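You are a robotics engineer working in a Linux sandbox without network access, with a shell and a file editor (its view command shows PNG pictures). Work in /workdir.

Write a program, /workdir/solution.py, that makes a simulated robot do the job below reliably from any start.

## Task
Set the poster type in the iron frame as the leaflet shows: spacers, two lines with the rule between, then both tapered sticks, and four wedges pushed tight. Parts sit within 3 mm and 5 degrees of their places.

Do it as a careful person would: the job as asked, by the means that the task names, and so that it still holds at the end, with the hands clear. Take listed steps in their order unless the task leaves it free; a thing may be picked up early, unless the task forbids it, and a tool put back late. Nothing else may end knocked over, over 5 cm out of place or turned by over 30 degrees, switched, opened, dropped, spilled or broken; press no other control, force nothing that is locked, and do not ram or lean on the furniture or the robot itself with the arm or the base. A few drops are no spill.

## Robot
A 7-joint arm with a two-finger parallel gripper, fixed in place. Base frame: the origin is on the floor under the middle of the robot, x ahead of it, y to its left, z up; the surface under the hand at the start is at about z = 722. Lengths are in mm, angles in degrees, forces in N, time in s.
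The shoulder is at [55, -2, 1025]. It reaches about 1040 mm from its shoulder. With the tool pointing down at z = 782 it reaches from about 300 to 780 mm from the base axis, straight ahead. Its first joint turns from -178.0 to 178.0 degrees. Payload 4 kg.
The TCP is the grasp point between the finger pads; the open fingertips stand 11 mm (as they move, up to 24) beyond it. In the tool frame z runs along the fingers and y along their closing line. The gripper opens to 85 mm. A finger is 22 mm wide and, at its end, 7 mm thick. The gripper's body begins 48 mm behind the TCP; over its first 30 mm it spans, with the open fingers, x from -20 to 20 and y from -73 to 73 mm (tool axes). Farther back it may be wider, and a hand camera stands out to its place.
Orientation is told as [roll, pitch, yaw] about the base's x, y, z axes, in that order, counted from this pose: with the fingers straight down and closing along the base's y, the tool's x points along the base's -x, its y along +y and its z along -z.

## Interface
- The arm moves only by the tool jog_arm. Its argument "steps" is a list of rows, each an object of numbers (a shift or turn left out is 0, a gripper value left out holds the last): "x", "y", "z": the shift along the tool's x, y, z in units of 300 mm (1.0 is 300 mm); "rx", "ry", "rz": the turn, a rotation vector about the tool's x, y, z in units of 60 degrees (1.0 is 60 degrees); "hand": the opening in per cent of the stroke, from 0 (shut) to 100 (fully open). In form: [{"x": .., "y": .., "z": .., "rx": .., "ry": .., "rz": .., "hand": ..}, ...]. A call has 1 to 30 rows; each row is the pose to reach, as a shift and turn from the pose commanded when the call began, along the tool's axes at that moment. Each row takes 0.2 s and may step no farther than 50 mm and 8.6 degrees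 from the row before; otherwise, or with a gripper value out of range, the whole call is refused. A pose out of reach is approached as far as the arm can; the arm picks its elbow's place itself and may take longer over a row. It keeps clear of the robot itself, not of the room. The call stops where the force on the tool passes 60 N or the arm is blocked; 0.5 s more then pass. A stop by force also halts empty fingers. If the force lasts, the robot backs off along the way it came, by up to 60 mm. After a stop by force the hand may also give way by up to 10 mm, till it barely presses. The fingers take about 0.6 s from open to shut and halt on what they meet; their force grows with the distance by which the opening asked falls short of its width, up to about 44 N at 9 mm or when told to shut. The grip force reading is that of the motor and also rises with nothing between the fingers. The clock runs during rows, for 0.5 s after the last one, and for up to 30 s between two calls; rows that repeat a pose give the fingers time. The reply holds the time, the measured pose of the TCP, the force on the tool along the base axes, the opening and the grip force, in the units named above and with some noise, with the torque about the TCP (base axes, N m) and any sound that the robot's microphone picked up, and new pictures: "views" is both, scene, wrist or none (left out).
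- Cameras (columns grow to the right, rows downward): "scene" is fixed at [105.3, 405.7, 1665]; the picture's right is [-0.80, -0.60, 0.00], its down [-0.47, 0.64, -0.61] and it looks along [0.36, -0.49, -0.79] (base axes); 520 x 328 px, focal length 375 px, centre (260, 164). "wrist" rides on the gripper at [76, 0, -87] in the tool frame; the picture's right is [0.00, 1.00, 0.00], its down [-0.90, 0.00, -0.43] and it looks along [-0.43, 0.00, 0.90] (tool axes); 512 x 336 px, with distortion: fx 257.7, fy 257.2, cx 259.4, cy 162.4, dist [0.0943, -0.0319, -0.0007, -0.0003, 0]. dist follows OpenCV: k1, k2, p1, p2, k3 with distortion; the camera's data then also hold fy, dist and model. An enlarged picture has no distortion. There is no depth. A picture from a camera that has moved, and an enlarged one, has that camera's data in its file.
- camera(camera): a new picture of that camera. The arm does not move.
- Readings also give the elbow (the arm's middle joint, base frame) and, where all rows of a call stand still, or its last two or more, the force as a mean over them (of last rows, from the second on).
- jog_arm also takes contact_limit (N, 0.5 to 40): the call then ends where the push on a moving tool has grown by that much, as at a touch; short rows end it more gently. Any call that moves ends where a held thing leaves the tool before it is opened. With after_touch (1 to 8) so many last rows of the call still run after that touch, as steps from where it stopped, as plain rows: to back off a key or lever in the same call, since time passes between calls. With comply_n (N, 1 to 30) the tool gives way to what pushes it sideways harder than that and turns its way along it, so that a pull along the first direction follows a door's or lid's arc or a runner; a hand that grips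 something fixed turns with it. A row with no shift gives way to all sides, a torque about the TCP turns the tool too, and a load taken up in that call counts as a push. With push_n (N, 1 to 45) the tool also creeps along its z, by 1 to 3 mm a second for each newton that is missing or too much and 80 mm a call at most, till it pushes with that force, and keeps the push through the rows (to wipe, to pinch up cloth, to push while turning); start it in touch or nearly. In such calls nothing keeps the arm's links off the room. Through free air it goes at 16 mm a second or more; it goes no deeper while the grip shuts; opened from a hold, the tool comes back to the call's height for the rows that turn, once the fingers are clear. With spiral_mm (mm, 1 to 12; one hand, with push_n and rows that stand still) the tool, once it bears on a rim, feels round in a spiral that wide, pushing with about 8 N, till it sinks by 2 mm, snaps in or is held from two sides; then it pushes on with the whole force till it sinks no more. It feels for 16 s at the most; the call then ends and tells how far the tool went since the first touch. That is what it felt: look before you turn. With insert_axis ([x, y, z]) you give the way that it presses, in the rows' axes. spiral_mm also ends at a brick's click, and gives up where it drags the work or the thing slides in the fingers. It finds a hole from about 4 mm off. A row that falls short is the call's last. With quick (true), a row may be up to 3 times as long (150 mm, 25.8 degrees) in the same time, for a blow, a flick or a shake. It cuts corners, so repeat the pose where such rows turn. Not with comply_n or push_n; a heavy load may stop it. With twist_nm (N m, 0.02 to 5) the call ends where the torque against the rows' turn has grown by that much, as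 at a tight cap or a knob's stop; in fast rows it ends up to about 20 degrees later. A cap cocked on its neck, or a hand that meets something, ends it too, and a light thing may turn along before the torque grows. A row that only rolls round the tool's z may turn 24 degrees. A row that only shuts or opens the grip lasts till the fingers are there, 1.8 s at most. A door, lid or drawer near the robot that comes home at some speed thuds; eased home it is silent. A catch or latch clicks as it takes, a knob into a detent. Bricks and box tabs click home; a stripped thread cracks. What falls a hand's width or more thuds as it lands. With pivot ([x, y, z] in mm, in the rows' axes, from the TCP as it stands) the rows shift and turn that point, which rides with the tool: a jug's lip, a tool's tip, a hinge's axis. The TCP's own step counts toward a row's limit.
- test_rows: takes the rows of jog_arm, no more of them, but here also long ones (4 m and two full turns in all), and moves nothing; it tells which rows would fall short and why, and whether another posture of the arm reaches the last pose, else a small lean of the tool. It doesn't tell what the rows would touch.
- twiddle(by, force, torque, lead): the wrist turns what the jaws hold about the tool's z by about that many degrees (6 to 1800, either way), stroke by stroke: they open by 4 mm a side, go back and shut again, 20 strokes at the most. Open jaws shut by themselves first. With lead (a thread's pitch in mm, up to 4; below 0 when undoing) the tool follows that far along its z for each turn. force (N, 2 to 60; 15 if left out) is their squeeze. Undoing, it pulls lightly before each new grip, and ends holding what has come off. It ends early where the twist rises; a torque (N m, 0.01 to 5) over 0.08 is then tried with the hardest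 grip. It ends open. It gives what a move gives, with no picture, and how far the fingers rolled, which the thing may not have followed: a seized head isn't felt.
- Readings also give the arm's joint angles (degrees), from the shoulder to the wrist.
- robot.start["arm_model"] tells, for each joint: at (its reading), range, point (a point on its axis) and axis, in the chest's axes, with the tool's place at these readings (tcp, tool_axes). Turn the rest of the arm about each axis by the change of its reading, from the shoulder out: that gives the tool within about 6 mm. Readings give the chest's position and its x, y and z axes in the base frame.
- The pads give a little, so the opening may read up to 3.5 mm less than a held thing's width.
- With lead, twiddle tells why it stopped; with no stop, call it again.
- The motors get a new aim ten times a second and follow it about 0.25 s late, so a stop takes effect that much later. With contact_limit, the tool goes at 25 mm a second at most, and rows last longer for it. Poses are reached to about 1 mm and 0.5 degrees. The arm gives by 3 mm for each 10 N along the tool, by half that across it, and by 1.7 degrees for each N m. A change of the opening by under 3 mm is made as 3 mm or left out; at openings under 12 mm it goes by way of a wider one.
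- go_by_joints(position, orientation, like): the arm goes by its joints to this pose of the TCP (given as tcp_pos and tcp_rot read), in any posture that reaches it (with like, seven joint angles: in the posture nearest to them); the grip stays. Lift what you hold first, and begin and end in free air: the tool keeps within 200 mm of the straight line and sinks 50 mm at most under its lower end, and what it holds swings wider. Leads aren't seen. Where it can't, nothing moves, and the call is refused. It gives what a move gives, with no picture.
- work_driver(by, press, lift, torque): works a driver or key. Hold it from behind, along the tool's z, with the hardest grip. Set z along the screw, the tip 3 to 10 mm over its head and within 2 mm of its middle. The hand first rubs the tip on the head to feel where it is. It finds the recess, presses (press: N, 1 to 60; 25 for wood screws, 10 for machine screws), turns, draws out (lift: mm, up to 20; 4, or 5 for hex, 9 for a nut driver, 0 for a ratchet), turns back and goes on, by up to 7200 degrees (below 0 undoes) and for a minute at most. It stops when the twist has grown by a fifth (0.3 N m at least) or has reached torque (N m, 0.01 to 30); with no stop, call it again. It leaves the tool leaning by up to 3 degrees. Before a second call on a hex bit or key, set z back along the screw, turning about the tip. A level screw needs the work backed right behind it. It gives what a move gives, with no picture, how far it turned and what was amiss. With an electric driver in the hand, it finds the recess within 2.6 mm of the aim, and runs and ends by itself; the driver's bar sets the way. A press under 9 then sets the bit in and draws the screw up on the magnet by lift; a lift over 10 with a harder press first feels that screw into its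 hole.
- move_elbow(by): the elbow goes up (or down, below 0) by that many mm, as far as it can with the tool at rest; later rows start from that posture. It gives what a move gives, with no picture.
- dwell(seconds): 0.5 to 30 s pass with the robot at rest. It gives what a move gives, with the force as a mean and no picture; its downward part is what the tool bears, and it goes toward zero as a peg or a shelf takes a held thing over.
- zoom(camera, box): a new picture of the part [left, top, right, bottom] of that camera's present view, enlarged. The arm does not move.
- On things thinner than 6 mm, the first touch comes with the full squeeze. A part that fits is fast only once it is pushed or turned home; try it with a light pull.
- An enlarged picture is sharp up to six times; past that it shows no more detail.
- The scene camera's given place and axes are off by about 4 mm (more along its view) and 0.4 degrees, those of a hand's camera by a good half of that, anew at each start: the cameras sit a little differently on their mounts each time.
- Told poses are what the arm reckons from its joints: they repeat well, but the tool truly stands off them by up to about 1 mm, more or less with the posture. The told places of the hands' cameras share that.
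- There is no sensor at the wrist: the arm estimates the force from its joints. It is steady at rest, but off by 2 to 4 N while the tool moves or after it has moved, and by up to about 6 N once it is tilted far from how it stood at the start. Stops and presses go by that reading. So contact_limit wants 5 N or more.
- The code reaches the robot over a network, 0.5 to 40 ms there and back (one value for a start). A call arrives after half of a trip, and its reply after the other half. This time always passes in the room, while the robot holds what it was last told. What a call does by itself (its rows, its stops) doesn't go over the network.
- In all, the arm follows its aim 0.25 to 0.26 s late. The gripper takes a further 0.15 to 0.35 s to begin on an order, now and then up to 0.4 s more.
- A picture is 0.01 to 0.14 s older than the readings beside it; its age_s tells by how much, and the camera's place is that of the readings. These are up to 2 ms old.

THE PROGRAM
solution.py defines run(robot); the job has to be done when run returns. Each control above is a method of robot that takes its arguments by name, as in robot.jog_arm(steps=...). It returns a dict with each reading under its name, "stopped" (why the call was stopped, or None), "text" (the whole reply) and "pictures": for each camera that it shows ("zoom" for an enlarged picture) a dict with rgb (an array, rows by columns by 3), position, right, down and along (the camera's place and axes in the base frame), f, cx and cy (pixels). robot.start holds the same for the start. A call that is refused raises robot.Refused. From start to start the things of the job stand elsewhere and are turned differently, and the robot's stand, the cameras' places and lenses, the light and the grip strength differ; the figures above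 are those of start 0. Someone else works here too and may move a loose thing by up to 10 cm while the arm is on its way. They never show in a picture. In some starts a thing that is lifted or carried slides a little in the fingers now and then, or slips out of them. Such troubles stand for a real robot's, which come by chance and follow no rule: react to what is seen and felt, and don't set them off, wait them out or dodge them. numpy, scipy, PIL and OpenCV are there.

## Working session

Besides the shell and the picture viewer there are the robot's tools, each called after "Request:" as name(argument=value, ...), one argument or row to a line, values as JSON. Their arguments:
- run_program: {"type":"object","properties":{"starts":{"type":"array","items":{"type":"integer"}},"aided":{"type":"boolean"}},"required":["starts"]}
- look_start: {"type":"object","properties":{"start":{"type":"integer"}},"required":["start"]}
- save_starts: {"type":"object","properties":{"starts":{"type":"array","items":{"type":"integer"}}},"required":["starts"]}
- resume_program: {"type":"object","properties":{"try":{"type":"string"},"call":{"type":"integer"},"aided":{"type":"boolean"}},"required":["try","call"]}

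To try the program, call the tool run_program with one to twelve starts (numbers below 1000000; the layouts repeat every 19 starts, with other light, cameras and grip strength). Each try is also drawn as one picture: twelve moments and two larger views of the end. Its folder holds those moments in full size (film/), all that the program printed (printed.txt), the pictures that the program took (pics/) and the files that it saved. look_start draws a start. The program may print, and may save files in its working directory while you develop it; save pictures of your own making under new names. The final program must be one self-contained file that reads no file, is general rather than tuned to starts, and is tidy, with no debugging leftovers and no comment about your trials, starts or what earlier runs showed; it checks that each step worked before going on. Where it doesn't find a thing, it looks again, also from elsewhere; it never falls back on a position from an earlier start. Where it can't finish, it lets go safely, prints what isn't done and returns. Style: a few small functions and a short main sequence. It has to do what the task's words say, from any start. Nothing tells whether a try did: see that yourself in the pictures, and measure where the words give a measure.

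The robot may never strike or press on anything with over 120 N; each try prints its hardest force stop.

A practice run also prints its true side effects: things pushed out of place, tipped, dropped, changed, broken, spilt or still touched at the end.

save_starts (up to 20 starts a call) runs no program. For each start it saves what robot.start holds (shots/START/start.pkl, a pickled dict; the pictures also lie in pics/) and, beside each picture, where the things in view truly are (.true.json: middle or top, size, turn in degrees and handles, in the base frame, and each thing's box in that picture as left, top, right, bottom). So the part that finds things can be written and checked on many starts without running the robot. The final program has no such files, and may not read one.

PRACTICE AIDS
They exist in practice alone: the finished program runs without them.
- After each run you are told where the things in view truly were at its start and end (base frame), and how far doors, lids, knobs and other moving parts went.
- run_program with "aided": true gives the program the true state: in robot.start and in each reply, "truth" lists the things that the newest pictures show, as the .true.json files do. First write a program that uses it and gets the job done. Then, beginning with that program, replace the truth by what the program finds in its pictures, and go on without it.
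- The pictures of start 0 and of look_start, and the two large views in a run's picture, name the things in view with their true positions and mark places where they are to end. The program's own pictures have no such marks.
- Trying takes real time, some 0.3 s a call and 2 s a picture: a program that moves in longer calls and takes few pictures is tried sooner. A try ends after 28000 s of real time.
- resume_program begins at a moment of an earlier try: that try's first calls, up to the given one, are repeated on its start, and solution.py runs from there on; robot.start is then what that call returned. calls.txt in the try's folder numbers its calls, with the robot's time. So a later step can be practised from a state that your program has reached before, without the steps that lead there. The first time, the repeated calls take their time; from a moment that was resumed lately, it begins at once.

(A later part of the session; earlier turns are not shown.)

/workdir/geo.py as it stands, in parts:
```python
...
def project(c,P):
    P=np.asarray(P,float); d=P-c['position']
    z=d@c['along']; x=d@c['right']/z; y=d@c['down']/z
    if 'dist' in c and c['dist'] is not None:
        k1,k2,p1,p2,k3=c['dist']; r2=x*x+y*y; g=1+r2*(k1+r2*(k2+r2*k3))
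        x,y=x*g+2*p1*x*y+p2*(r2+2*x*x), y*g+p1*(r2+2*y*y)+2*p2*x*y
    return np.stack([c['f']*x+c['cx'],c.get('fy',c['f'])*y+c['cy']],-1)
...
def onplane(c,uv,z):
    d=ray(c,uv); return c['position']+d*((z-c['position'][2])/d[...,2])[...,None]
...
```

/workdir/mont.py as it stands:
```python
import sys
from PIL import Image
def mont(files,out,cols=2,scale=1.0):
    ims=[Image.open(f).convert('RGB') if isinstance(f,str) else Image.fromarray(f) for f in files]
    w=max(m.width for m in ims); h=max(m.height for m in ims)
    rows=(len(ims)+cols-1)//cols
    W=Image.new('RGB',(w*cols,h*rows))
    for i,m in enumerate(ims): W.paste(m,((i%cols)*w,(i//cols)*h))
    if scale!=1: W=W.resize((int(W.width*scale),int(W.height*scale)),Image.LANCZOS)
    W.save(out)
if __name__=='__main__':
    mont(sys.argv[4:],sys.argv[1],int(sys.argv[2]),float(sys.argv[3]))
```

View /workdir/v/a.png

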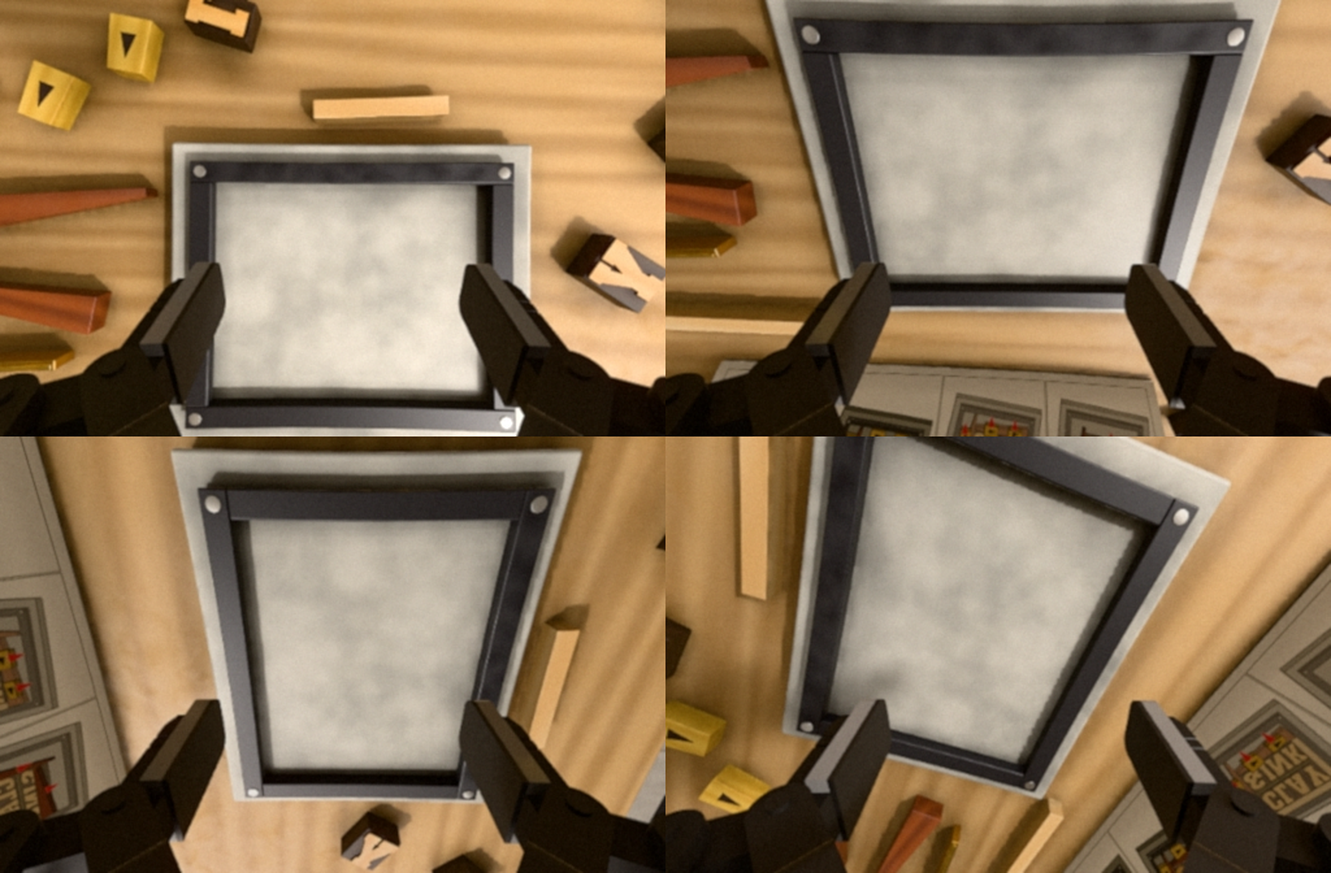

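```bash
cd /workdir; python3 - <<'E'
import numpy as np,pickle,cv2
from geo import *
from mont import mont
from scipy.optimize import least_squares
from scipy.spatial.transform import Rotation as Rot
from base import rot
k=pickle.load(open('runs/006_start0/keep.pkl','rb'))
c=k[4]['pictures']['wrist']
R0=onplane(c,np.array([[199,172],[505,173],[195,419],[506,423]])/1.3,757)
print(R0)
obs=[]
for i,r in enumerate(k):
    if i<4: continue
    if 'wrist' in r['pictures']: pose=r
    c=r['pictures'].get('zoom') or r['pictures']['wrist']
    for j,P in enumerate(R0):
        uv=project(c,P); 
        h,w=c['rgb'].shape[:2]
        m=int(14*c['f']/np.linalg.norm(P-c['position']))
        if not(m<uv[0]<w-m and m<uv[1]<h-m): continue
        g=c['rgb'].astype(float).min(2)
        x0,y0=int(uv[0])-m,int(uv[1])-m
        p=g[y0:y0+2*m,x0:x0+2*m]
        n,lab,st,cen=cv2.connectedComponentsWithStats((p>110).astype(np.uint8))
        best=None
        for q in range(1,n):
            if st[q,0]>0 and st[q,1]>0 and st[q,0]+st[q,2]<2*m and st[q,1]+st[q,3]<2*m and st[q,4]>m*m*.1: best=q
        if best: obs.append((i,j,cen[best]+[x0,y0],c,pose))
print(len(obs))
def res(x,off=0):
    P=x[:12].reshape(4,3); out=[]
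    for i,j,uv,c,pose in obs:
        A=np.stack([c['right'],c['down'],c['along']],1)
        B=A@Rot.from_rotvec(x[15:18],degrees=True).as_matrix()
        d=dict(c,position=c['position']+A@x[12:15],right=B[:,0],down=B[:,1],along=B[:,2])
        out.append((project(d,P[j])-uv-off)*np.linalg.norm(P[j]-c['position'])/c['f'])
    return np.concatenate(out+[x[12:15]/2*.2,x[15:18]/.25*.2])
for off in (0,.5):
  s=least_squares(res,np.r_[R0.ravel(),np.zeros(6)],args=(off,))
  print(off,s.x.round(2),np.sqrt(np.mean(s.fun**2)))
  P=s.x[:12].reshape(4,3); print([np.linalg.norm(P[a]-P[b]).round(2) for a,b in((0,1),(2,3),(0,2),(1,3))])
for o,e in zip(obs,s.fun.reshape(-1,2)): print(o[0],o[1],e.round(2))
E
```

```text
[[ 420.32654759 -264.46283808  757.        ]
 [ 420.91796985  -36.90142142  757.        ]
 [ 601.76138723 -264.91289733  757.        ]
 [ 603.66272504  -38.30772916  757.        ]]
20
0 [ 4.21120e+02 -2.65360e+02  7.58650e+02  4.22520e+02 -4.11200e+01
  7.61000e+02  6.01190e+02 -2.64930e+02  7.59980e+02  4.67610e+02
 -6.65200e+01  1.04097e+03 -1.44000e+00  7.40000e-01  9.20000e-01
 -9.00000e-02 -7.00000e-02 -8.00000e-02] 0.34023501944767126
[np.float64(224.25), np.float64(369.01), np.float64(180.07), np.float64(284.72)]
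0.5 [ 4.20900e+02 -2.65610e+02  7.58180e+02  4.22420e+02 -4.08300e+01
  7.60540e+02  6.01460e+02 -2.65110e+02  7.59370e+02  4.46190e+02
 -7.01800e+01  1.08399e+03 -1.79000e+00  5.00000e-01  8.70000e-01
 -5.00000e-02 -7.00000e-02 -5.00000e-02] 0.3382883351071354
[np.float64(224.79), np.float64(409.25), np.float64(180.57), np.float64(325.64)]
4 0 [-0.41 -0.06]
4 1 [ 0.29 -0.18]
4 2 [0.12 0.2 ]
5 0 [-0.29 -0.04]
6 1 [0.35 0.1 ]
7 0 [-0.35 -0.04]
10 1 [0.32 0.19]
11 0 [0.92 0.99]
11 1 [-0.31  0.03]
12 0 [-0.77 -0.03]
13 1 [-0.06  0.37]
18 2 [ 0.08 -0.36]
19 2 [0.1  0.12]
21 2 [0.05 0.11]
22 1 [ 0.41 -0.24]
24 1 [ 0.34 -0.3 ]
25 0 [-0.69 -0.45]
25 3 [-0.02 -0.03]
27 3 [0.02 0.03]
30 0 [-0.14 -0.64]
```

```bash
cd /workdir; python3 - <<'E'
import numpy as np,pickle,cv2
from geo import *
from mont import mont
k=pickle.load(open('runs/006_start0/keep.pkl','rb'))
c=k[1]['pictures']['zoom']; im=np.ascontiguousarray(c['rgb'][::-1,::-1])
# rivet centres in the displayed montage (scale 1.5, offset 768)
pts=(np.array([[940,40.5],[1295,48.5],[923,326.5],[1289.5,341.5]])-[768,0]+.5)/1.5-.5
S=6; M=30
dst=(np.array([[-7.5,-7.5],[217.5,-7.5],[-7.5,172.5],[217.5,172.5]])+M+5)*S
H=cv2.getPerspectiveTransform(pts.astype('f4'),dst.astype('f4'))
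o=cv2.warpPerspective(im,H,(280*S,235*S),flags=cv2.INTER_CUBIC)
o=np.clip(o*1.6,0,255).astype('u1')
for x in range(-30,250,10):
    cv2.line(o,((x+35)*S,0),((x+35)*S,25),(0,0,255),1); cv2.putText(o,str(x),((x+35)*S-12,40),0,.45,(0,0,255))
for y in range(-30,200,10):
    cv2.line(o,(0,(y+35)*S),(25,(y+35)*S),(0,0,255),1); cv2.putText(o,str(y),(28,(y+35)*S+4),0,.45,(0,0,255))
for x in range(0,220,10):
  for y in range(0,170,10): cv2.circle(o,((x+35)*S,(y+35)*S),1,(0,255,255),-1)
cv2.imwrite('v/a.png',o[...,::-1])
E
```

```text
(no output)
```

View /workdir/v/a.png

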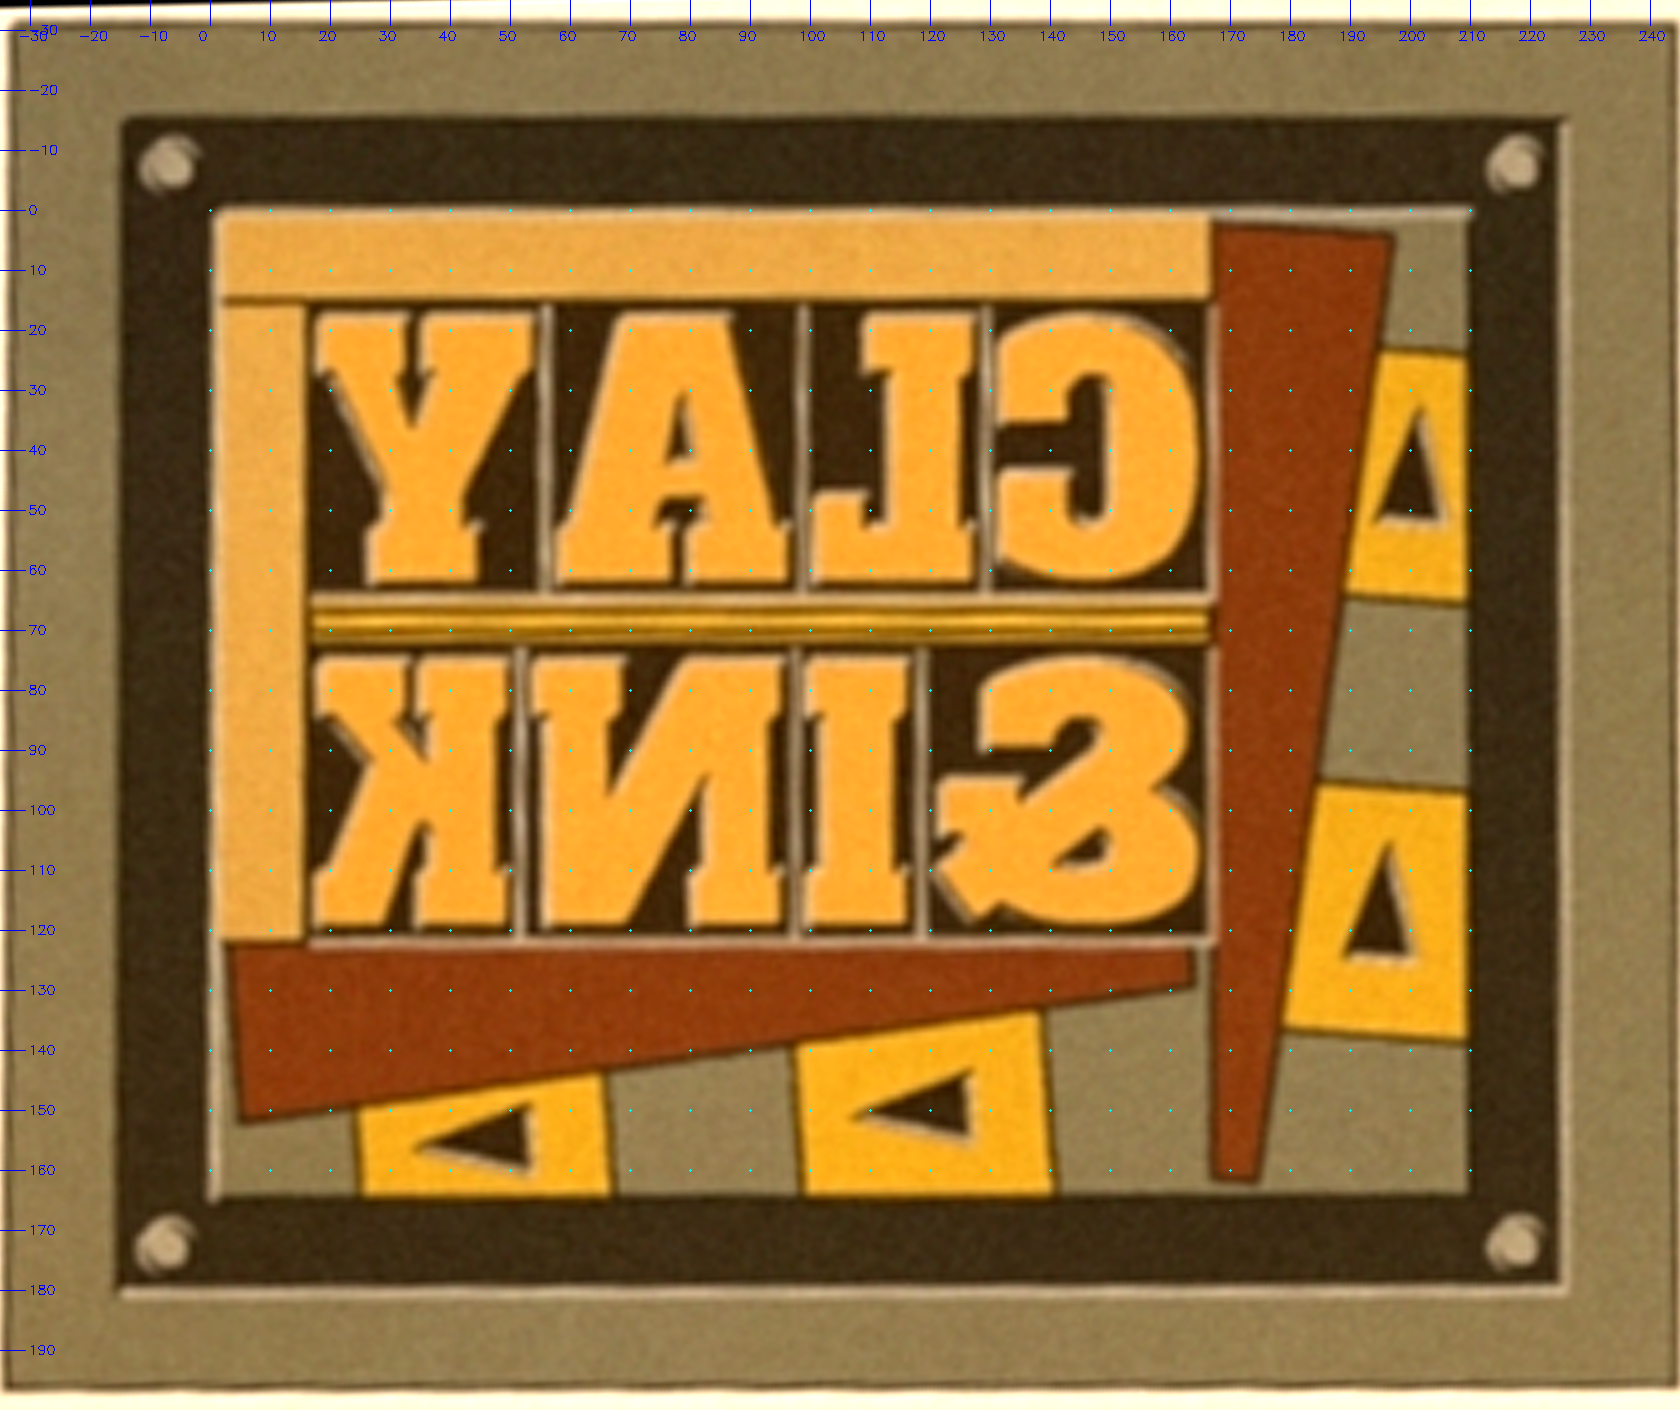

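```bash
cd /workdir; cat > base.py <<'E'
import numpy as np, cv2, pickle
from scipy.spatial.transform import Rotation as Rot
DOWN=np.diag([-1.,1.,-1.])
def rot(yaw,pitch=0,roll=0):
    return Rot.from_euler('xyz',[roll,pitch,yaw],degrees=True).as_matrix()@DOWN
def brief(r):
    return f"t={r['clock']} p={r['tcp_pos']} rot={r['tcp_rot']} F={r['wrist_force']} m={r.get('mean force')} T={r['wrist_torque']} w={r['width']} g={r['grasp_force']} stop={r['stopped']}"
class Arm:
    def __init__(s,robot):
        s.robot=robot; s.r=robot.start
    @property
    def p(s): return np.array(s.r['tcp_pos'],float)
    @property
    def R(s):
        a=s.r['tcp_rot']; return rot(a[2],a[1],a[0])
    def az(s,p): return np.degrees(np.arctan2(p[1],p[0]-60))
    def row(s,p,R,hand=None):
        d=s.R.T@(np.array(p,float)-s.p)/300; w=Rot.from_matrix(s.R.T@R).as_rotvec(degrees=True)/60
        row=dict(zip(('x','y','z','rx','ry','rz'),map(float,np.r_[d,w])))
        if hand is not None: row['hand']=float(hand)/85*100
        return row
    def go(s,p,yaw,pitch=0,hand=None,step=40,hold=0,**kw):
        p=np.array(p,float)
        while True:
            y0=s.r['tcp_rot'][2]; a0=s.az(s.p); a1=s.az(p)
            y0=a0+180+s.r['joint angles'][6]+((y0-a0-180-s.r['joint angles'][6]+180)%360-180)
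            y1=a1+(yaw-a1)%360; p0=s.r['tcp_rot'][1]
            n=max(1,int(np.ceil(max(np.linalg.norm(p-s.p)/step,np.hypot(y1-y0,pitch-p0)/8))))
            rows=[s.row(s.p+(p-s.p)*i/n,rot(y0+(y1-y0)*i/n,p0+(pitch-p0)*i/n),hand) for i in range(1,n+1)]
            if n<=20: break
            s.r=s.robot.jog_arm(steps=rows[:20])
        s.r=s.robot.jog_arm(steps=rows+[rows[-1]]*hold,**kw)
        return s.r
E
cat > exp1.py <<'E'
def run(robot):
    A=Arm(robot); keep=[]
    def shot(r,t=''):
        keep.append(r); print(t,brief(r))
    shot(A.go([420,-160,900],180)); print(A.r['text'])
    for i in range(3): shot(A.go([510,-150,800],180),'settle')
    for w in (85,65,50,30,15,0):
        shot(A.go([510,-150,775],180,hand=w,hold=3),'w')
        shot(A.go([510,-150,740],180,step=2,contact_limit=6),'touch')
        if w==85: print(A.r['text'])
        A.r=robot.dwell(seconds=0.5); shot(A.r,'dwell')
    shot(A.go([510,-150,800],180))
    shot(A.go([421,-150,795],90,hold=2))
    shot(A.go([421,-150,760],90,step=2,contact_limit=6),'frame top')
    shot(A.go([421,-150,800],90))
    shot(A.go([330,-30,800],90))
    shot(A.go([330,-30,760],90))
    shot(A.go([330,-30,730],90,step=2,contact_limit=6,views='both'),'table')
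    shot(A.go([330,-30,800],90))
    for yaw,w in ((143,20),(233,20),(143,0)):
        shot(A.go([450,100,900],yaw,hand=w,hold=3,views='both'))
        c=A.r['pictures']['scene']; d=A.p+[0,0,50]-c['position']; u=c['cx']+c['f']*(d@c['right'])/(d@c['along']); v=c['cy']+c['f']*(d@c['down'])/(d@c['along'])
        keep.append(robot.zoom(camera='scene',box=[int(u-80),int(v-50),int(u+80),int(v+50)]))
    pickle.dump(keep,open('keep.pkl','wb'))
E
cat base.py exp1.py > solution.py
```

```text
(no output)
```

Request:
run_program(
  starts=[0],
  aided=true,
)

```text
start 0: the program ran to its end; ended at 57 s after 37 calls; force stops 0; side effects: none; picture: runs/007_start0/film.png
truly, at the start (base frame, mm): long spacer middle [644.0, -394.0, 731.0], turned -95.0 degrees; short spacer middle [367.0, -129.0, 731.0], turned 92.0 degrees; letter c block middle [555.0, 174.0, 734.0], turned -90.0 degrees; letter l block middle [296.0, -255.0, 734.0], turned -16.0 degrees; letter a block middle [392.0, 121.0, 734.0], turned -137.0 degrees; letter y block middle [497.0, 58.0, 734.0], turned 147.0 degrees; ampersand block middle [747.0, 206.0, 734.0], turned -106.0 degrees; letter i block middle [286.0, 132.0, 734.0], turned 136.0 degrees; letter n block middle [573.0, 324.0, 734.0], turned 29.0 degrees; letter k block middle [786.0, 46.0, 734.0], turned 40.0 degrees; brass rule middle [572.0, -455.0, 734.0], turned -89.0 degrees; tapered stick middle [519.0, -433.0, 731.0], turned -100.0 degrees; tapered stick middle [447.0, -395.0, 731.0], turned 98.0 degrees; wide wedge middle [321.0, -327.0, 731.0], turned -9.0 degrees; wide wedge middle [361.0, -389.0, 731.0], turned -22.0 degrees; narrow wedge middle [361.0, -456.0, 731.0], turned -13.0 degrees
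truly, at the end (base frame, mm): long spacer middle [644.0, -394.0, 731.0], turned -95.0 degrees; short spacer middle [326.0, -164.0, 732.0], turned 92.0 degrees; letter c block middle [555.0, 174.0, 734.0], turned -90.0 degrees; letter l block middle [296.0, -255.0, 734.0], turned -16.0 degrees; letter a block middle [392.0, 121.0, 734.0], turned -137.0 degrees; letter y block middle [497.0, 58.0, 734.0], turned 147.0 degrees; ampersand block middle [747.0, 206.0, 734.0], turned -106.0 degrees; letter i block middle [286.0, 132.0, 734.0], turned 136.0 degrees; letter n block middle [573.0, 324.0, 734.0], turned 29.0 degrees; letter k block middle [786.0, 46.0, 734.0], turned 40.0 degrees; brass rule middle [572.0, -455.0, 734.0], turned -89.0 degrees; tapered stick middle [519.0, -433.0, 731.0], turned -100.0 degrees; tapered stick middle [447.0, -395.0, 731.0], turned 98.0 degrees; wide wedge middle [321.0, -327.0, 731.0], turned -9.0 degrees; wide wedge middle [361.0, -389.0, 731.0], turned -22.0 degrees; narrow wedge middle [361.0, -456.0, 731.0], turned -13.0 degrees
w's line, as far along as the tool got
dwell t=30.4 p=[510.2, -149.9, 770.2] rot=[0.3, 0.2, -179.9] F=[-0.5, 0.1, 0.0] m=[-0.46, 0.2, 0.06] T=[0.06, -0.22, 0.07] w=15.2 g=0.1 stop=None
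w t=31.7 p=[510.2, -149.9, 774.5] rot=[-0.1, -0.1, -179.9] F=[0.2, 0.4, 0.3] m=[0.09, 0.35, 0.16] T=[-0.01, -0.13, -0.02] w=0.0 g=32.7 stop=None
touch t=33.3 p=[510.2, -150.0, 769.4] rot=[-0.1, -0.1, -179.9] F=[0.5, -0.3, 1.7] m=None T=[0.14, -0.06, -0.01] w=0.0 g=32.8 stop=stopped in row 5: the force on the tool changed by as much as was asked; the commanded pose now lies on the row's line, as far along as the tool got
dwell t=34.3 p=[510.0, -150.2, 769.4] rot=[-0.1, -0.1, -179.9] F=[0.3, -0.4, 1.1] m=[0.54, -0.36, 1.23] T=[0.16, -0.07, 0.01] w=0.0 g=31.4 stop=None
 t=35.0 p=[510.0, -150.0, 800.0] rot=[0.0, 0.0, -179.9] F=[-0.5, 0.0, -0.7] m=None T=[0.02, -0.13, 0.05] w=0.0 g=32.6 stop=None
 t=38.4 p=[421.0, -150.5, 795.3] rot=[-0.2, 0.0, 89.9] F=[0.0, 0.8, -0.3] m=[-0.08, 0.84, -0.12] T=[0.07, -0.08, -0.01] w=0.0 g=31.9 stop=None
frame top t=40.8 p=[420.7, -150.0, 781.6] rot=[0.2, 0.3, 90.0] F=[0.3, 0.5, 1.5] m=None T=[-0.03, -0.04, 0.16] w=0.0 g=32.4 stop=stopped in row 9: the force on the tool changed by as much as was asked; the commanded pose now lies on the row's line, as far along as the tool got
 t=41.5 p=[420.9, -150.0, 800.4] rot=[-0.2, 0.0, 89.9] F=[0.2, -0.2, 0.1] m=None T=[0.19, -0.15, 0.09] w=0.0 g=32.7 stop=None
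 t=42.9 p=[329.9, -30.1, 800.5] rot=[0.1, -0.3, 89.9] F=[0.3, 0.2, 0.2] m=None T=[0.11, 0.0, 0.08] w=0.0 g=32.2 stop=None
 t=43.9 p=[329.6, -29.6, 759.5] rot=[-0.1, 0.0, 90.4] F=[-0.1, 0.6, 0.2] m=None T=[0.05, -0.23, 0.1] w=0.0 g=32.3 stop=None
table t=46.2 p=[330.5, -29.9, 745.9] rot=[0.1, 0.2, 90.1] F=[-0.7, -0.2, 0.2] m=None T=[0.14, -0.23, 0.02] w=0.0 g=31.9 stop=stopped in row 9: the force on the tool changed by as much as was asked; the commanded pose now lies on the row's line, as far along as the tool got
 t=47.1 p=[329.7, -29.8, 800.0] rot=[0.1, -0.1, 90.1] F=[-1.0, 0.1, -2.0] m=None T=[0.04, -0.31, 0.02] w=0.0 g=33.1 stop=None
 t=49.6 p=[450.5, 99.0, 900.0] rot=[0.0, 0.0, 142.5] F=[-0.1, -0.3, 0.3] m=[0.1, 0.03, 0.51] T=[0.08, -0.19, 0.17] w=20.0 g=0.0 stop=None
 t=53.2 p=[450.0, 99.9, 899.9] rot=[0.2, -0.1, -126.7] F=[-0.1, 0.5, 0.0] m=[-0.08, 0.45, -0.04] T=[0.02, -0.02, 0.06] w=20.0 g=0.0 stop=None
 t=56.7 p=[450.1, 99.7, 900.1] rot=[-0.3, -0.4, 143.0] F=[-0.5, 0.7, 0.3] m=[-0.44, 0.55, 0.15] T=[0.06, -0.13, 0.06] w=0.0 g=35.9 stop=None
```

```bash
cd /workdir; head -c 6000 runs/007_start0/printed.txt | cut -c1-170; python3 - <<'E'
import numpy as np,pickle
from mont import mont
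k=pickle.load(open('runs/007_start0/keep.pkl','rb'))
ims=[r['pictures']['zoom']['rgb'] for r in k if 'zoom' in r.get('pictures',{})]
ims.append(k[-2]['pictures']['wrist']['rgb'])
mont(ims,'v/a.png',2,1.4)
E
```

```text
 t=5.7 p=[419.5, -160.1, 900.9] rot=[0.1, 0.0, 179.9] F=[-0.5, 0.9, 0.6] m=None T=[-0.09, -0.29, 0.08] w=85.1 g=0.1 stop=None
clock: 5.7
tcp_pos: [419.5, -160.1, 900.9]
tcp_rot: [0.1, 0.0, 179.9]
wrist_force: [-0.5, 0.9, 0.6]
wrist_torque: [-0.09, -0.29, 0.08]
width: 85.1
grasp_force: 0.1
joint angles: [-56.2, 29.0, -45.2, 108.0, 25.4, 53.5, -1.1]
elbow: [164.8, -170.0, 1395.1]
joints allow a turn about the tool's z of: [270.0, -220.0]
chest position: [0.1, 0.1, 1024.7]
chest axes: [[1.0, 0.0, 0.0], [0.0, 1.0, 0.0], [0.0, 0.0, 1.0]]
settle t=7.1 p=[510.3, -149.8, 799.9] rot=[-0.2, -0.1, 179.7] F=[-1.3, -1.1, 0.5] m=None T=[0.22, -0.3, 0.03] w=85.1 g=0.0 stop=None
settle t=7.8 p=[510.2, -150.2, 800.4] rot=[-0.1, 0.0, -179.8] F=[-0.7, -0.5, -0.4] m=None T=[0.26, -0.18, 0.04] w=85.1 g=0.0 stop=None
settle t=8.5 p=[510.2, -150.1, 800.1] rot=[-0.1, 0.0, -179.8] F=[-1.0, -0.5, -0.4] m=None T=[0.24, -0.24, 0.04] w=85.1 g=0.1 stop=None
w t=9.9 p=[509.5, -149.9, 774.7] rot=[0.3, 0.3, 179.7] F=[-0.3, 0.8, 0.0] m=[-0.18, 0.66, -0.39] T=[-0.11, -0.31, -0.01] w=85.1 g=0.1 stop=None
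touch t=12.8 p=[509.9, -150.1, 756.5] rot=[-0.1, -0.1, 179.7] F=[-0.2, 0.1, 1.2] m=None T=[-0.04, -0.11, 0.05] w=85.1 g=0.4 stop=stopped in row 12: the force on the tool 
clock: 12.8
tcp_pos: [509.9, -150.1, 756.5]
tcp_rot: [-0.1, -0.1, 179.7]
wrist_force: [-0.2, 0.1, 1.2]
wrist_torque: [-0.04, -0.11, 0.05]
width: 85.1
grasp_force: 0.4
joint angles: [-38.8, 50.0, -32.3, 99.7, 37.8, 41.8, -13.8]
elbow: [306.0, -205.0, 1298.0]
joints allow a turn about the tool's z of: [250.0, -210.0]
chest position: [0.1, 0.1, 1024.7]
chest axes: [[1.0, 0.0, 0.0], [0.0, 1.0, 0.0], [0.0, 0.0, 1.0]]
stopped in row 12: the force on the tool changed by as much as was asked; the commanded pose now lies on the row's line, as far along as the tool got
dwell t=13.8 p=[510.0, -150.2, 756.6] rot=[-0.1, 0.0, 179.7] F=[0.0, 0.1, 0.9] m=[0.09, 0.14, 0.82] T=[-0.03, -0.13, 0.05] w=85.1 g=0.0 stop=None
w t=15.2 p=[510.4, -149.4, 774.6] rot=[-0.1, 0.0, -179.8] F=[-0.7, -0.5, -0.5] m=[-0.59, -0.25, -0.31] T=[0.14, -0.18, 0.06] w=65.1 g=0.0 stop=None
touch t=17.3 p=[510.5, -150.4, 763.1] rot=[-0.1, -0.1, -179.8] F=[-0.8, -0.6, 1.5] m=None T=[0.1, -0.31, 0.05] w=65.1 g=0.0 stop=stopped in row 8: the force on the tool c
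dwell t=18.3 p=[510.5, -150.4, 763.1] rot=[-0.1, -0.1, -179.8] F=[-1.0, -0.2, 1.1] m=[-0.91, -0.32, 1.2] T=[0.05, -0.3, 0.05] w=65.1 g=0.0 stop=None
w t=19.6 p=[509.8, -149.6, 775.1] rot=[-0.1, -0.1, -179.9] F=[-0.2, 0.7, -0.8] m=[-0.11, 0.55, -0.75] T=[0.08, -0.08, 0.05] w=50.3 g=0.1 stop=None
touch t=21.5 p=[509.2, -150.0, 766.6] rot=[0.2, 0.2, -179.9] F=[-0.4, -0.3, 1.2] m=None T=[0.1, -0.12, 0.14] w=50.3 g=0.5 stop=stopped in row 7: the force on the tool cha
dwell t=22.5 p=[509.5, -150.0, 766.6] rot=[0.3, 0.2, -179.9] F=[-0.1, -0.4, 0.3] m=[-0.22, -0.27, 0.61] T=[0.1, -0.14, 0.13] w=50.3 g=0.3 stop=None
w t=23.8 p=[509.8, -149.1, 775.0] rot=[-0.1, -0.1, 179.6] F=[0.1, -0.2, -0.4] m=[-0.04, 0.02, -0.47] T=[0.12, -0.1, 0.02] w=30.3 g=0.1 stop=None
touch t=25.6 p=[510.3, -149.6, 769.2] rot=[-0.1, -0.1, 179.6] F=[1.0, 0.7, -0.2] m=None T=[-0.03, -0.1, -0.02] w=30.3 g=0.0 stop=stopped in row 6: the force on the tool c
dwell t=26.6 p=[510.1, -149.7, 769.2] rot=[-0.1, -0.1, 179.6] F=[0.7, 0.6, -0.8] m=[0.79, 0.77, -0.58] T=[-0.01, -0.11, -0.02] w=30.3 g=0.0 stop=None
w t=27.9 p=[510.4, -150.2, 774.9] rot=[-0.1, -0.1, -179.9] F=[-0.7, 0.4, -0.9] m=[-0.55, 0.31, -0.87] T=[-0.04, -0.2, 0.06] w=15.2 g=0.2 stop=None
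touch t=29.4 p=[510.2, -149.8, 770.2] rot=[0.3, 0.2, -179.9] F=[-0.4, 0.2, 0.4] m=None T=[0.07, -0.2, 0.06] w=15.2 g=0.1 stop=stopped in row 5: the force on the tool chan
dwell t=30.4 p=[510.2, -149.9, 770.2] rot=[0.3, 0.2, -179.9] F=[-0.5, 0.1, 0.0] m=[-0.46, 0.2, 0.06] T=[0.06, -0.22, 0.07] w=15.2 g=0.1 stop=None
w t=31.7 p=[510.2, -149.9, 774.5] rot=[-0.1, -0.1, -179.9] F=[0.2, 0.4, 0.3] m=[0.09, 0.35, 0.16] T=[-0.01, -0.13, -0.02] w=0.0 g=32.7 stop=None
touch t=33.3 p=[510.2, -150.0, 769.4] rot=[-0.1, -0.1, -179.9] F=[0.5, -0.3, 1.7] m=None T=[0.14, -0.06, -0.01] w=0.0 g=32.8 stop=stopped in row 5: the force on the tool 
dwell t=34.3 p=[510.0, -150.2, 769.4] rot=[-0.1, -0.1, -179.9] F=[0.3, -0.4, 1.1] m=[0.54, -0.36, 1.23] T=[0.16, -0.07, 0.01] w=0.0 g=31.4 stop=None
 t=35.0 p=[510.0, -150.0, 800.0] rot=[0.0, 0.0, -179.9] F=[-0.5, 0.0, -0.7] m=None T=[0.02, -0.13, 0.05] w=0.0 g=32.6 stop=None
 t=38.4 p=[421.0, -150.5, 795.3] rot=[-0.2, 0.0, 89.9] F=[0.0, 0.8, -0.3] m=[-0.08, 0.84, -0.12] T=[0.07, -0.08, -0.01] w=0.0 g=31.9 stop=None
frame top t=40.8 p=[420.7, -150.0, 781.6] rot=[0.2, 0.3, 90.0] F=[0.3, 0.5, 1.5] m=None T=[-0.03, -0.04, 0.16] w=0.0 g=32.4 stop=stopped in row 9: the force on the tool c
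 t=41.5 p=[420.9, -150.0, 800.4] rot=[-0.2, 0.0, 89.9] F=[0.2, -0.2, 0.1] m=None T=[0.19, -0.15, 0.09] w=0.0 g=32.7 stop=None
 t=42.9 p=[329.9, -30.1, 800.5] rot=[0.1, -0.3, 89.9] F=[0.3, 0.2, 0.2] m=None T=[0.11, 0.0, 0.08] w=0.0 g=32.2 stop=None
 t=43.9 p=[329.6, -29.6, 759.5] rot=[-0.1, 0.0, 90.4] F=[-0.1, 0.6, 0.2] m=None T=[0.05, -0.23, 0.1] w=0.0 g=32.3 stop=None
table t=46.2 p=[330.5, -29.9, 745.9] rot=[0.1, 0.2, 90.1] F=[-0.7, -0.2, 0.2] m=None T=[0.14, -0.23, 0.02] w=0.0 g=31.9 stop=stopped in row 9:
```

View /workdir/v/a.png

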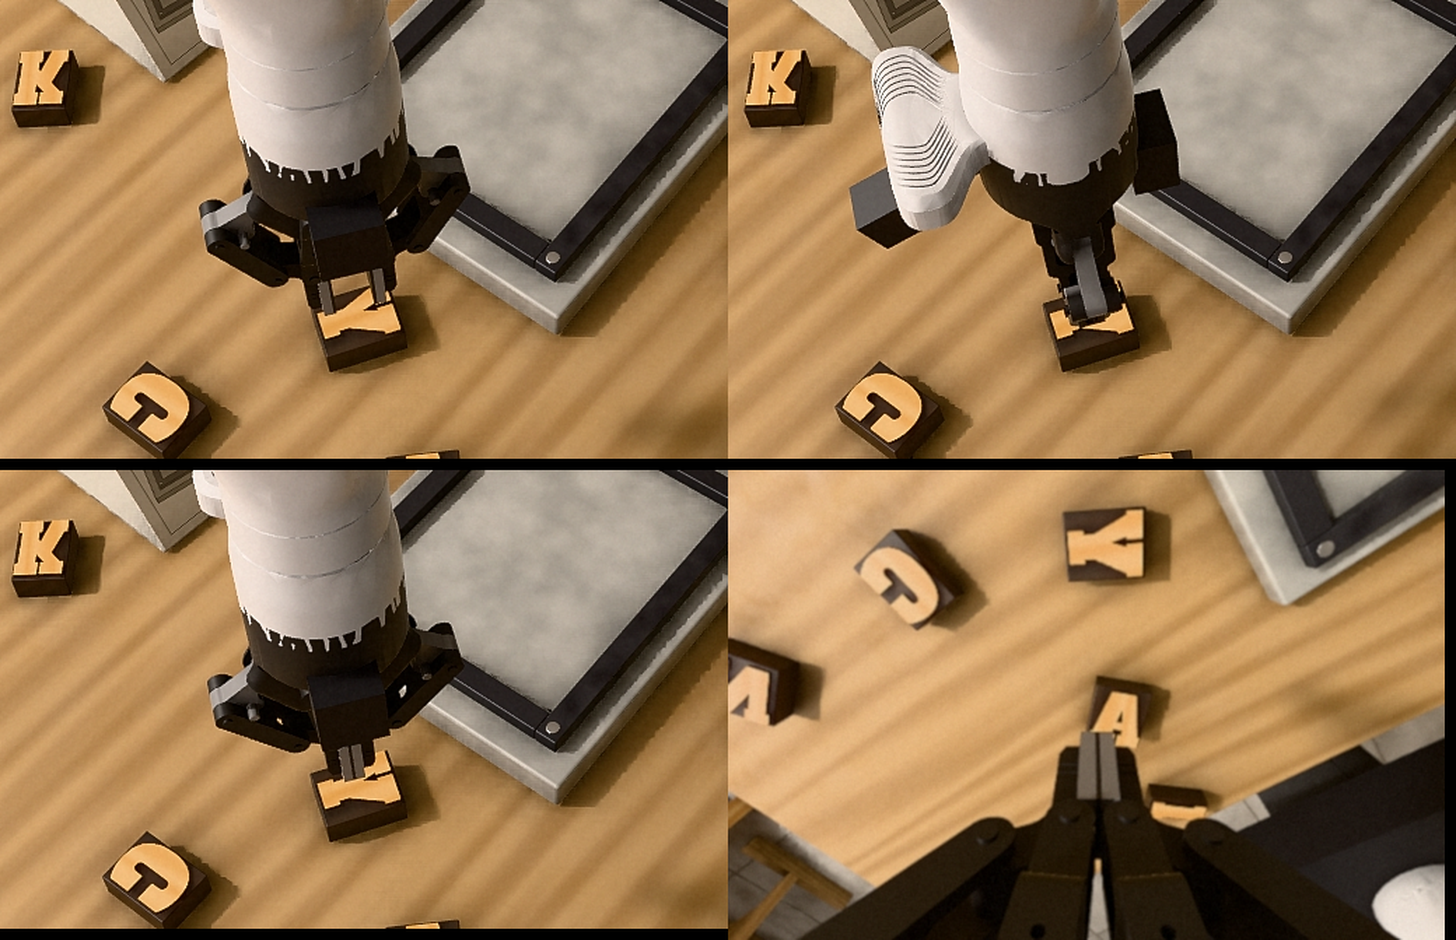

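Request:
save_starts(
  starts=[19,20,21,22,23,24,25,26,27,28,29,30,31,32,33,34,35,36,37],
)

```text
shots/19: start.pkl, pics/000_scene.true.json, pics/000_wrist.true.json
shots/20: start.pkl, pics/000_scene.true.json, pics/000_wrist.true.json
shots/21: start.pkl, pics/000_scene.true.json, pics/000_wrist.true.json
shots/22: start.pkl, pics/000_scene.true.json, pics/000_wrist.true.json
shots/23: start.pkl, pics/000_scene.true.json, pics/000_wrist.true.json
shots/24: start.pkl, pics/000_scene.true.json, pics/000_wrist.true.json
shots/25: start.pkl, pics/000_scene.true.json, pics/000_wrist.true.json
shots/26: start.pkl, pics/000_scene.true.json, pics/000_wrist.true.json
shots/27: start.pkl, pics/000_scene.true.json, pics/000_wrist.true.json
shots/28: start.pkl, pics/000_scene.true.json, pics/000_wrist.true.json
shots/29: start.pkl, pics/000_scene.true.json, pics/000_wrist.true.json
shots/30: start.pkl, pics/000_scene.true.json, pics/000_wrist.true.json
shots/31: start.pkl, pics/000_scene.true.json, pics/000_wrist.true.json
shots/32: start.pkl, pics/000_scene.true.json, pics/000_wrist.true.json
shots/33: start.pkl, pics/000_scene.true.json, pics/000_wrist.true.json
shots/34: start.pkl, pics/000_scene.true.json, pics/000_wrist.true.json
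shots/35: start.pkl, pics/000_scene.true.json, pics/000_wrist.true.json
shots/36: start.pkl, pics/000_scene.true.json, pics/000_wrist.true.json
shots/37: start.pkl, pics/000_scene.true.json, pics/000_wrist.true.json
```

```bash
cd /workdir; cat > t_frame.py <<'E'
import numpy as np,pickle,cv2,time,json
from geo import *
from mont import mont
def topview(c,centre,z,size,res):
    a=(np.arange(int(size/res))-(int(size/res)-1)/2)*res
    X,Y=np.meshgrid(a+centre[0],a+centre[1])
    uv=(project(c,np.stack([X,Y,np.full_like(X,z)],-1))-.5).astype(np.float32)
    return cv2.remap(c['rgb'],uv[...,0],uv[...,1],cv2.INTER_LINEAR),a+centre[0],a+centre[1]
def find_frame(c):
    im,xs,ys=topview(c,(300,0),758,1700,4)
    f=np.log(im.astype('f4').min(2)+20)
    a=np.arange(-40,41)*4.; X,Y=np.meshgrid(a,a); best=[]
    for yaw in range(0,180,3):
        t=np.radians(yaw); U=abs(X*np.cos(t)+Y*np.sin(t)); V=abs(-X*np.sin(t)+Y*np.cos(t))
        d=np.maximum(U-105,V-82.5)
        ring=((d>2)&(d<13)).astype('f4'); inner=((d<-12)&(d>-40)).astype('f4')
        m=lambda g,k: cv2.filter2D(g,-1,k/k.sum())
        mi,mr=m(f,inner),m(f,ring)
        s=mi-mr-np.sqrt(np.maximum(m(f*f,inner)-mi*mi,0))-np.sqrt(np.maximum(m(f*f,ring)-mr*mr,0))
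        j,i=np.unravel_index(s.argmax(),s.shape); best.append((s[j,i],xs[i],ys[j],yaw,s))
    b=max(best,key=lambda b:b[0])
    S=np.max([q[4] for q in best],0); S[(np.hypot(xs[None]-b[1],ys[:,None]-b[2])<100)]=-9
    return b[:4],S.max()
if __name__=='__main__':
  for s in range(38):
    st=pickle.load(open(f'shots/{s}/start.pkl','rb')); t=time.time()
    c=st['pictures']['scene']
    b,n=find_frame(c); print(s,np.round(b,2),round(float(n),2),round(time.time()-t,1),c['position'],c['f'],st['tcp_pos'],st['joint angles'][6],st['arm_model']['point'][1], json.load(open(f'shots/{s}/pics/000_scene.true.json'))['things'][0]['centre'])
E
python3 t_frame.py
```

```text
0 [   1.02  520.   -152.     90.  ] 0.0 3.0 [ 105.3  405.7 1665. ] 374.8 [280.4, -422.6, 986.3] -117.4 [55.2, -2.5, 0.0] [644.0, -394.0, 731.0]
1 [   0.96  496.   -152.     90.  ] 0.0 3.0 [  63.8  751.7 1805.5] 450.6 [254.5, -382.6, 998.4] -116.0 [55.3, -2.5, 0.0] [599.0, -418.0, 731.0]
2 [  0.87 508.   352.   135.  ] 0.0 3.0 [-259.6  507.7 1555.7] 328.6 [459.3, -17.8, 1044.3] 132.1 [64.3, 3.2, 0.0] [773.0, 285.0, 731.0]
3 [  0.83 388.   388.   135.  ] 0.0 2.9 [-395.2  344.7 1636. ] 347.0 [441.7, 128.4, 1027.5] 139.0 [57.8, -4.9, 0.0] [645.0, 269.0, 731.0]
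4 [   1.01  504.   -104.     90.  ] 0.01 2.9 [  78.7  519.4 1560.1] 362.7 [323.7, -326.8, 1028.1] -128.2 [55.9, -3.4, 0.0] [640.0, -331.0, 731.0]
5 [  0.54 504.   -24.    90.  ] 0.04 3.0 [ -24.9 -536.2 1633.1] 435.6 [443.7, 99.5, 1079.8] 140.0 [57.1, -4.5, 0.0] [607.0, -291.0, 731.0]
6 [4.10e-01 4.40e+02 3.48e+02 1.35e+02] 0.24 2.9 [ 698.2 -446.1 1390.8] 378.2 [306.1, 341.6, 1051.4] 125.7 [64.3, -3.2, 0.0] [709.0, 242.0, 731.0]
7 [ 3.10e-01  5.04e+02 -7.20e+01  9.00e+01] 0.05 2.8 [ 342.9 -744.5 1544.5] 313.0 [541.6, 57.0, 986.2] 147.5 [57.7, -4.9, 0.0] [605.0, -351.0, 731.0]
8 [  0.92 400.   376.   135.  ] 0.03 2.8 [-751.9  699.5 1685.5] 450.6 [539.2, -9.8, 1002.6] 154.4 [57.0, -4.4, 0.0] [689.0, 245.0, 731.0]
9 [  0.93 508.    -4.    90.  ] 0.0 2.8 [  -3.2  747.7 1480.3] 379.3 [444.6, -323.3, 974.1] -134.9 [57.1, -4.5, 0.0] [615.0, -258.0, 731.0]
10 [4.40e-01 5.12e+02 2.64e+02 1.35e+02] 0.0 2.8 [ 640.  -500.3 1451.1] 385.7 [436.4, 234.1, 1059.3] 138.7 [61.1, -5.3, 0.0] [816.0, 219.0, 731.0]
11 [   0.51  496.   -116.     90.  ] 0.0 2.8 [  98.5 -585.2 1610.6] 323.3 [449.8, 94.5, 1037.6] 143.3 [57.3, -4.7, 0.0] [624.0, -409.0, 731.0]
12 [  1. 456. 320. 135.] 0.21 2.8 [-648.7  533.6 1622.7] 450.6 [313.9, 336.4, 1038.5] 126.7 [64.2, -3.4, 0.0] [754.0, 211.0, 731.0]
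13 [  0.52 408.   444.   135.  ] 0.06 2.6 [ 368.5 -181.7 1718.2] 394.7 [51.8, 466.5, 1053.7] 89.2 [65.4, 0.1, 0.0] [669.0, 359.0, 731.0]
14 [  0.89 484.   360.   135.  ] 0.08 2.3 [-336.9  415.2 1627.2] 390.1 [435.5, 121.6, 1047.0] 142.4 [57.7, -4.9, 0.0] [767.0, 248.0, 731.0]
15 [  0.71 504.   -16.    90.  ] 0.31 2.6 [-271.6 -813.9 1551.8] 450.6 [404.8, 277.1, 1029.8] 136.3 [62.5, -4.8, 0.0] [606.0, -294.0, 731.0]
16 [  0.9 464.  396.  135. ] 0.01 2.5 [-606.4  754.6 1626. ] 450.6 [446.4, 109.2, 1031.5] 141.3 [57.5, -4.8, 0.0] [736.0, 281.0, 731.0]
17 [  0.88 516.    52.    90.  ] 0.1 2.6 [-197.7  930.4 1654.6] 450.6 [436.9, -69.3, 1057.8] -123.3 [56.5, 4.0, 0.0] [631.0, -263.0, 731.0]
18 [  0.99 416.   428.   135.  ] 0.0 2.7 [-782.6  667.3 1521.9] 450.6 [326.6, 323.4, 1026.8] 129.0 [64.0, -3.6, 0.0] [711.0, 295.0, 731.0]
19 [   0.68  500.   -168.     90.  ] 0.0 3.1 [ -346.5 -1241.7  1928.4] 450.6 [542.0, -41.9, 989.8] -158.3 [61.8, -5.1, 0.0] [644.0, -394.0, 731.0]
20 [   0.84  512.   -160.     90.  ] 0.0 3.1 [  84.2  549.2 1489.5] 364.2 [513.7, 133.6, 983.8] 140.4 [58.7, -5.2, 0.0] [599.0, -419.0, 731.0]
21 [3.90e-01 5.08e+02 3.40e+02 1.35e+02] 0.0 3.0 [ 526.7 -238.7 1668.5] 303.8 [55.7, 436.2, 1050.2] 89.4 [65.4, 0.0, 0.0] [773.0, 285.0, 731.0]
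22 [  0.91 384.   392.   135.  ] 0.0 3.1 [-510.1  550.4 1465.5] 399.4 [294.7, 297.4, 1026.7] 127.1 [63.9, -3.7, 0.0] [645.0, 268.0, 731.0]
23 [ 4.70e-01  5.08e+02 -1.16e+02  9.00e+01] 0.05 3.1 [ 186.  -634.  1671.7] 290.3 [362.7, 274.5, 1006.8] 135.5 [63.1, -4.4, 0.0] [640.0, -331.0, 731.0]
24 [  0.97 504.    -4.    90.  ] 0.0 3.0 [ -89.6  926.3 1843.2] 450.6 [482.9, 248.7, 978.6] 136.8 [61.2, -5.2, 0.0] [607.0, -291.0, 731.0]
25 [  1.03 416.   352.   135.  ] 0.03 3.0 [-422.9  659.1 1423.7] 365.8 [332.8, 391.2, 1029.3] 127.7 [64.6, -2.7, 0.0] [709.0, 242.0, 731.0]
26 [  0.88 508.   -60.    90.  ] 0.07 3.1 [  11.1  426.1 1616.3] 385.9 [303.5, -289.6, 988.6] -129.7 [55.9, -3.5, 0.0] [605.0, -351.0, 731.0]
27 [3.90e-01 3.92e+02 3.80e+02 1.35e+02] 0.0 3.0 [ 634.6 -336.5 1566.2] 367.9 [290.2, 346.6, 1060.2] 123.4 [64.4, -3.0, 0.0] [689.0, 245.0, 731.0]
28 [  0.56 504.     4.    90.  ] 0.0 3.1 [ 102.  -411.1 1678.6] 306.2 [479.8, 255.0, 1053.7] 140.2 [61.6, -5.1, 0.0] [615.0, -258.0, 731.0]
29 [  0.82 492.   292.   135.  ] 0.0 3.0 [-439.8  514.1 1420. ] 431.6 [432.4, 330.0, 988.3] 137.9 [63.5, -4.1, 0.0] [816.0, 219.0, 731.0]
30 [   0.94  516.   -104.     90.  ] 0.08 3.1 [  23.4  564.1 1475.1] 408.2 [465.2, -100.2, 1067.6] -156.9 [61.0, -5.3, 0.0] [624.0, -409.0, 731.0]
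31 [  0.48 472.   328.   135.  ] 0.12 2.9 [ 580.3 -230.8 1649.3] 302.6 [330.8, 305.3, 1054.1] 130.7 [63.8, -3.8, 0.0] [754.0, 210.0, 731.0]
32 [  0.99 388.   464.   135.  ] 0.0 2.9 [-392.2  383.6 1635.1] 432.7 [439.3, 304.7, 1070.4] 139.5 [63.1, -4.4, 0.0] [669.0, 359.0, 731.0]
33 [3.00e-01 5.12e+02 3.48e+02 1.35e+02] 0.02 2.9 [ 901.5 -300.8 1568.5] 341.8 [411.9, 99.3, 1080.3] 146.0 [56.9, -4.4, 0.0] [767.0, 248.0, 731.0]
34 [  0.98 500.    -8.    90.  ] 0.11 3.1 [  41.8 1069.8 1642.3] 450.6 [500.9, -151.8, 1063.3] -145.7 [60.8, -5.3, 0.0] [606.0, -294.0, 731.0]
35 [3.60e-01 4.68e+02 3.84e+02 1.35e+02] 0.0 3.1 [ 432.3 -518.8 1837.6] 450.6 [255.4, 411.9, 1023.0] 115.4 [64.8, -2.3, 0.0] [736.0, 281.0, 731.0]
36 [  0.88 504.    48.    90.  ] 0.0 3.4 [  99.3  816.  1402.6] 387.9 [459.5, 15.2, 1038.3] 154.8 [56.4, -4.0, 0.0] [631.0, -263.0, 731.0]
37 [  0.89 424.   428.   135.  ] 0.0 3.5 [-477.4  506.9 1923.1] 429.5 [439.1, 72.1, 1070.2] 146.0 [56.7, -4.3, 0.0] [711.0, 295.0, 731.0]
```

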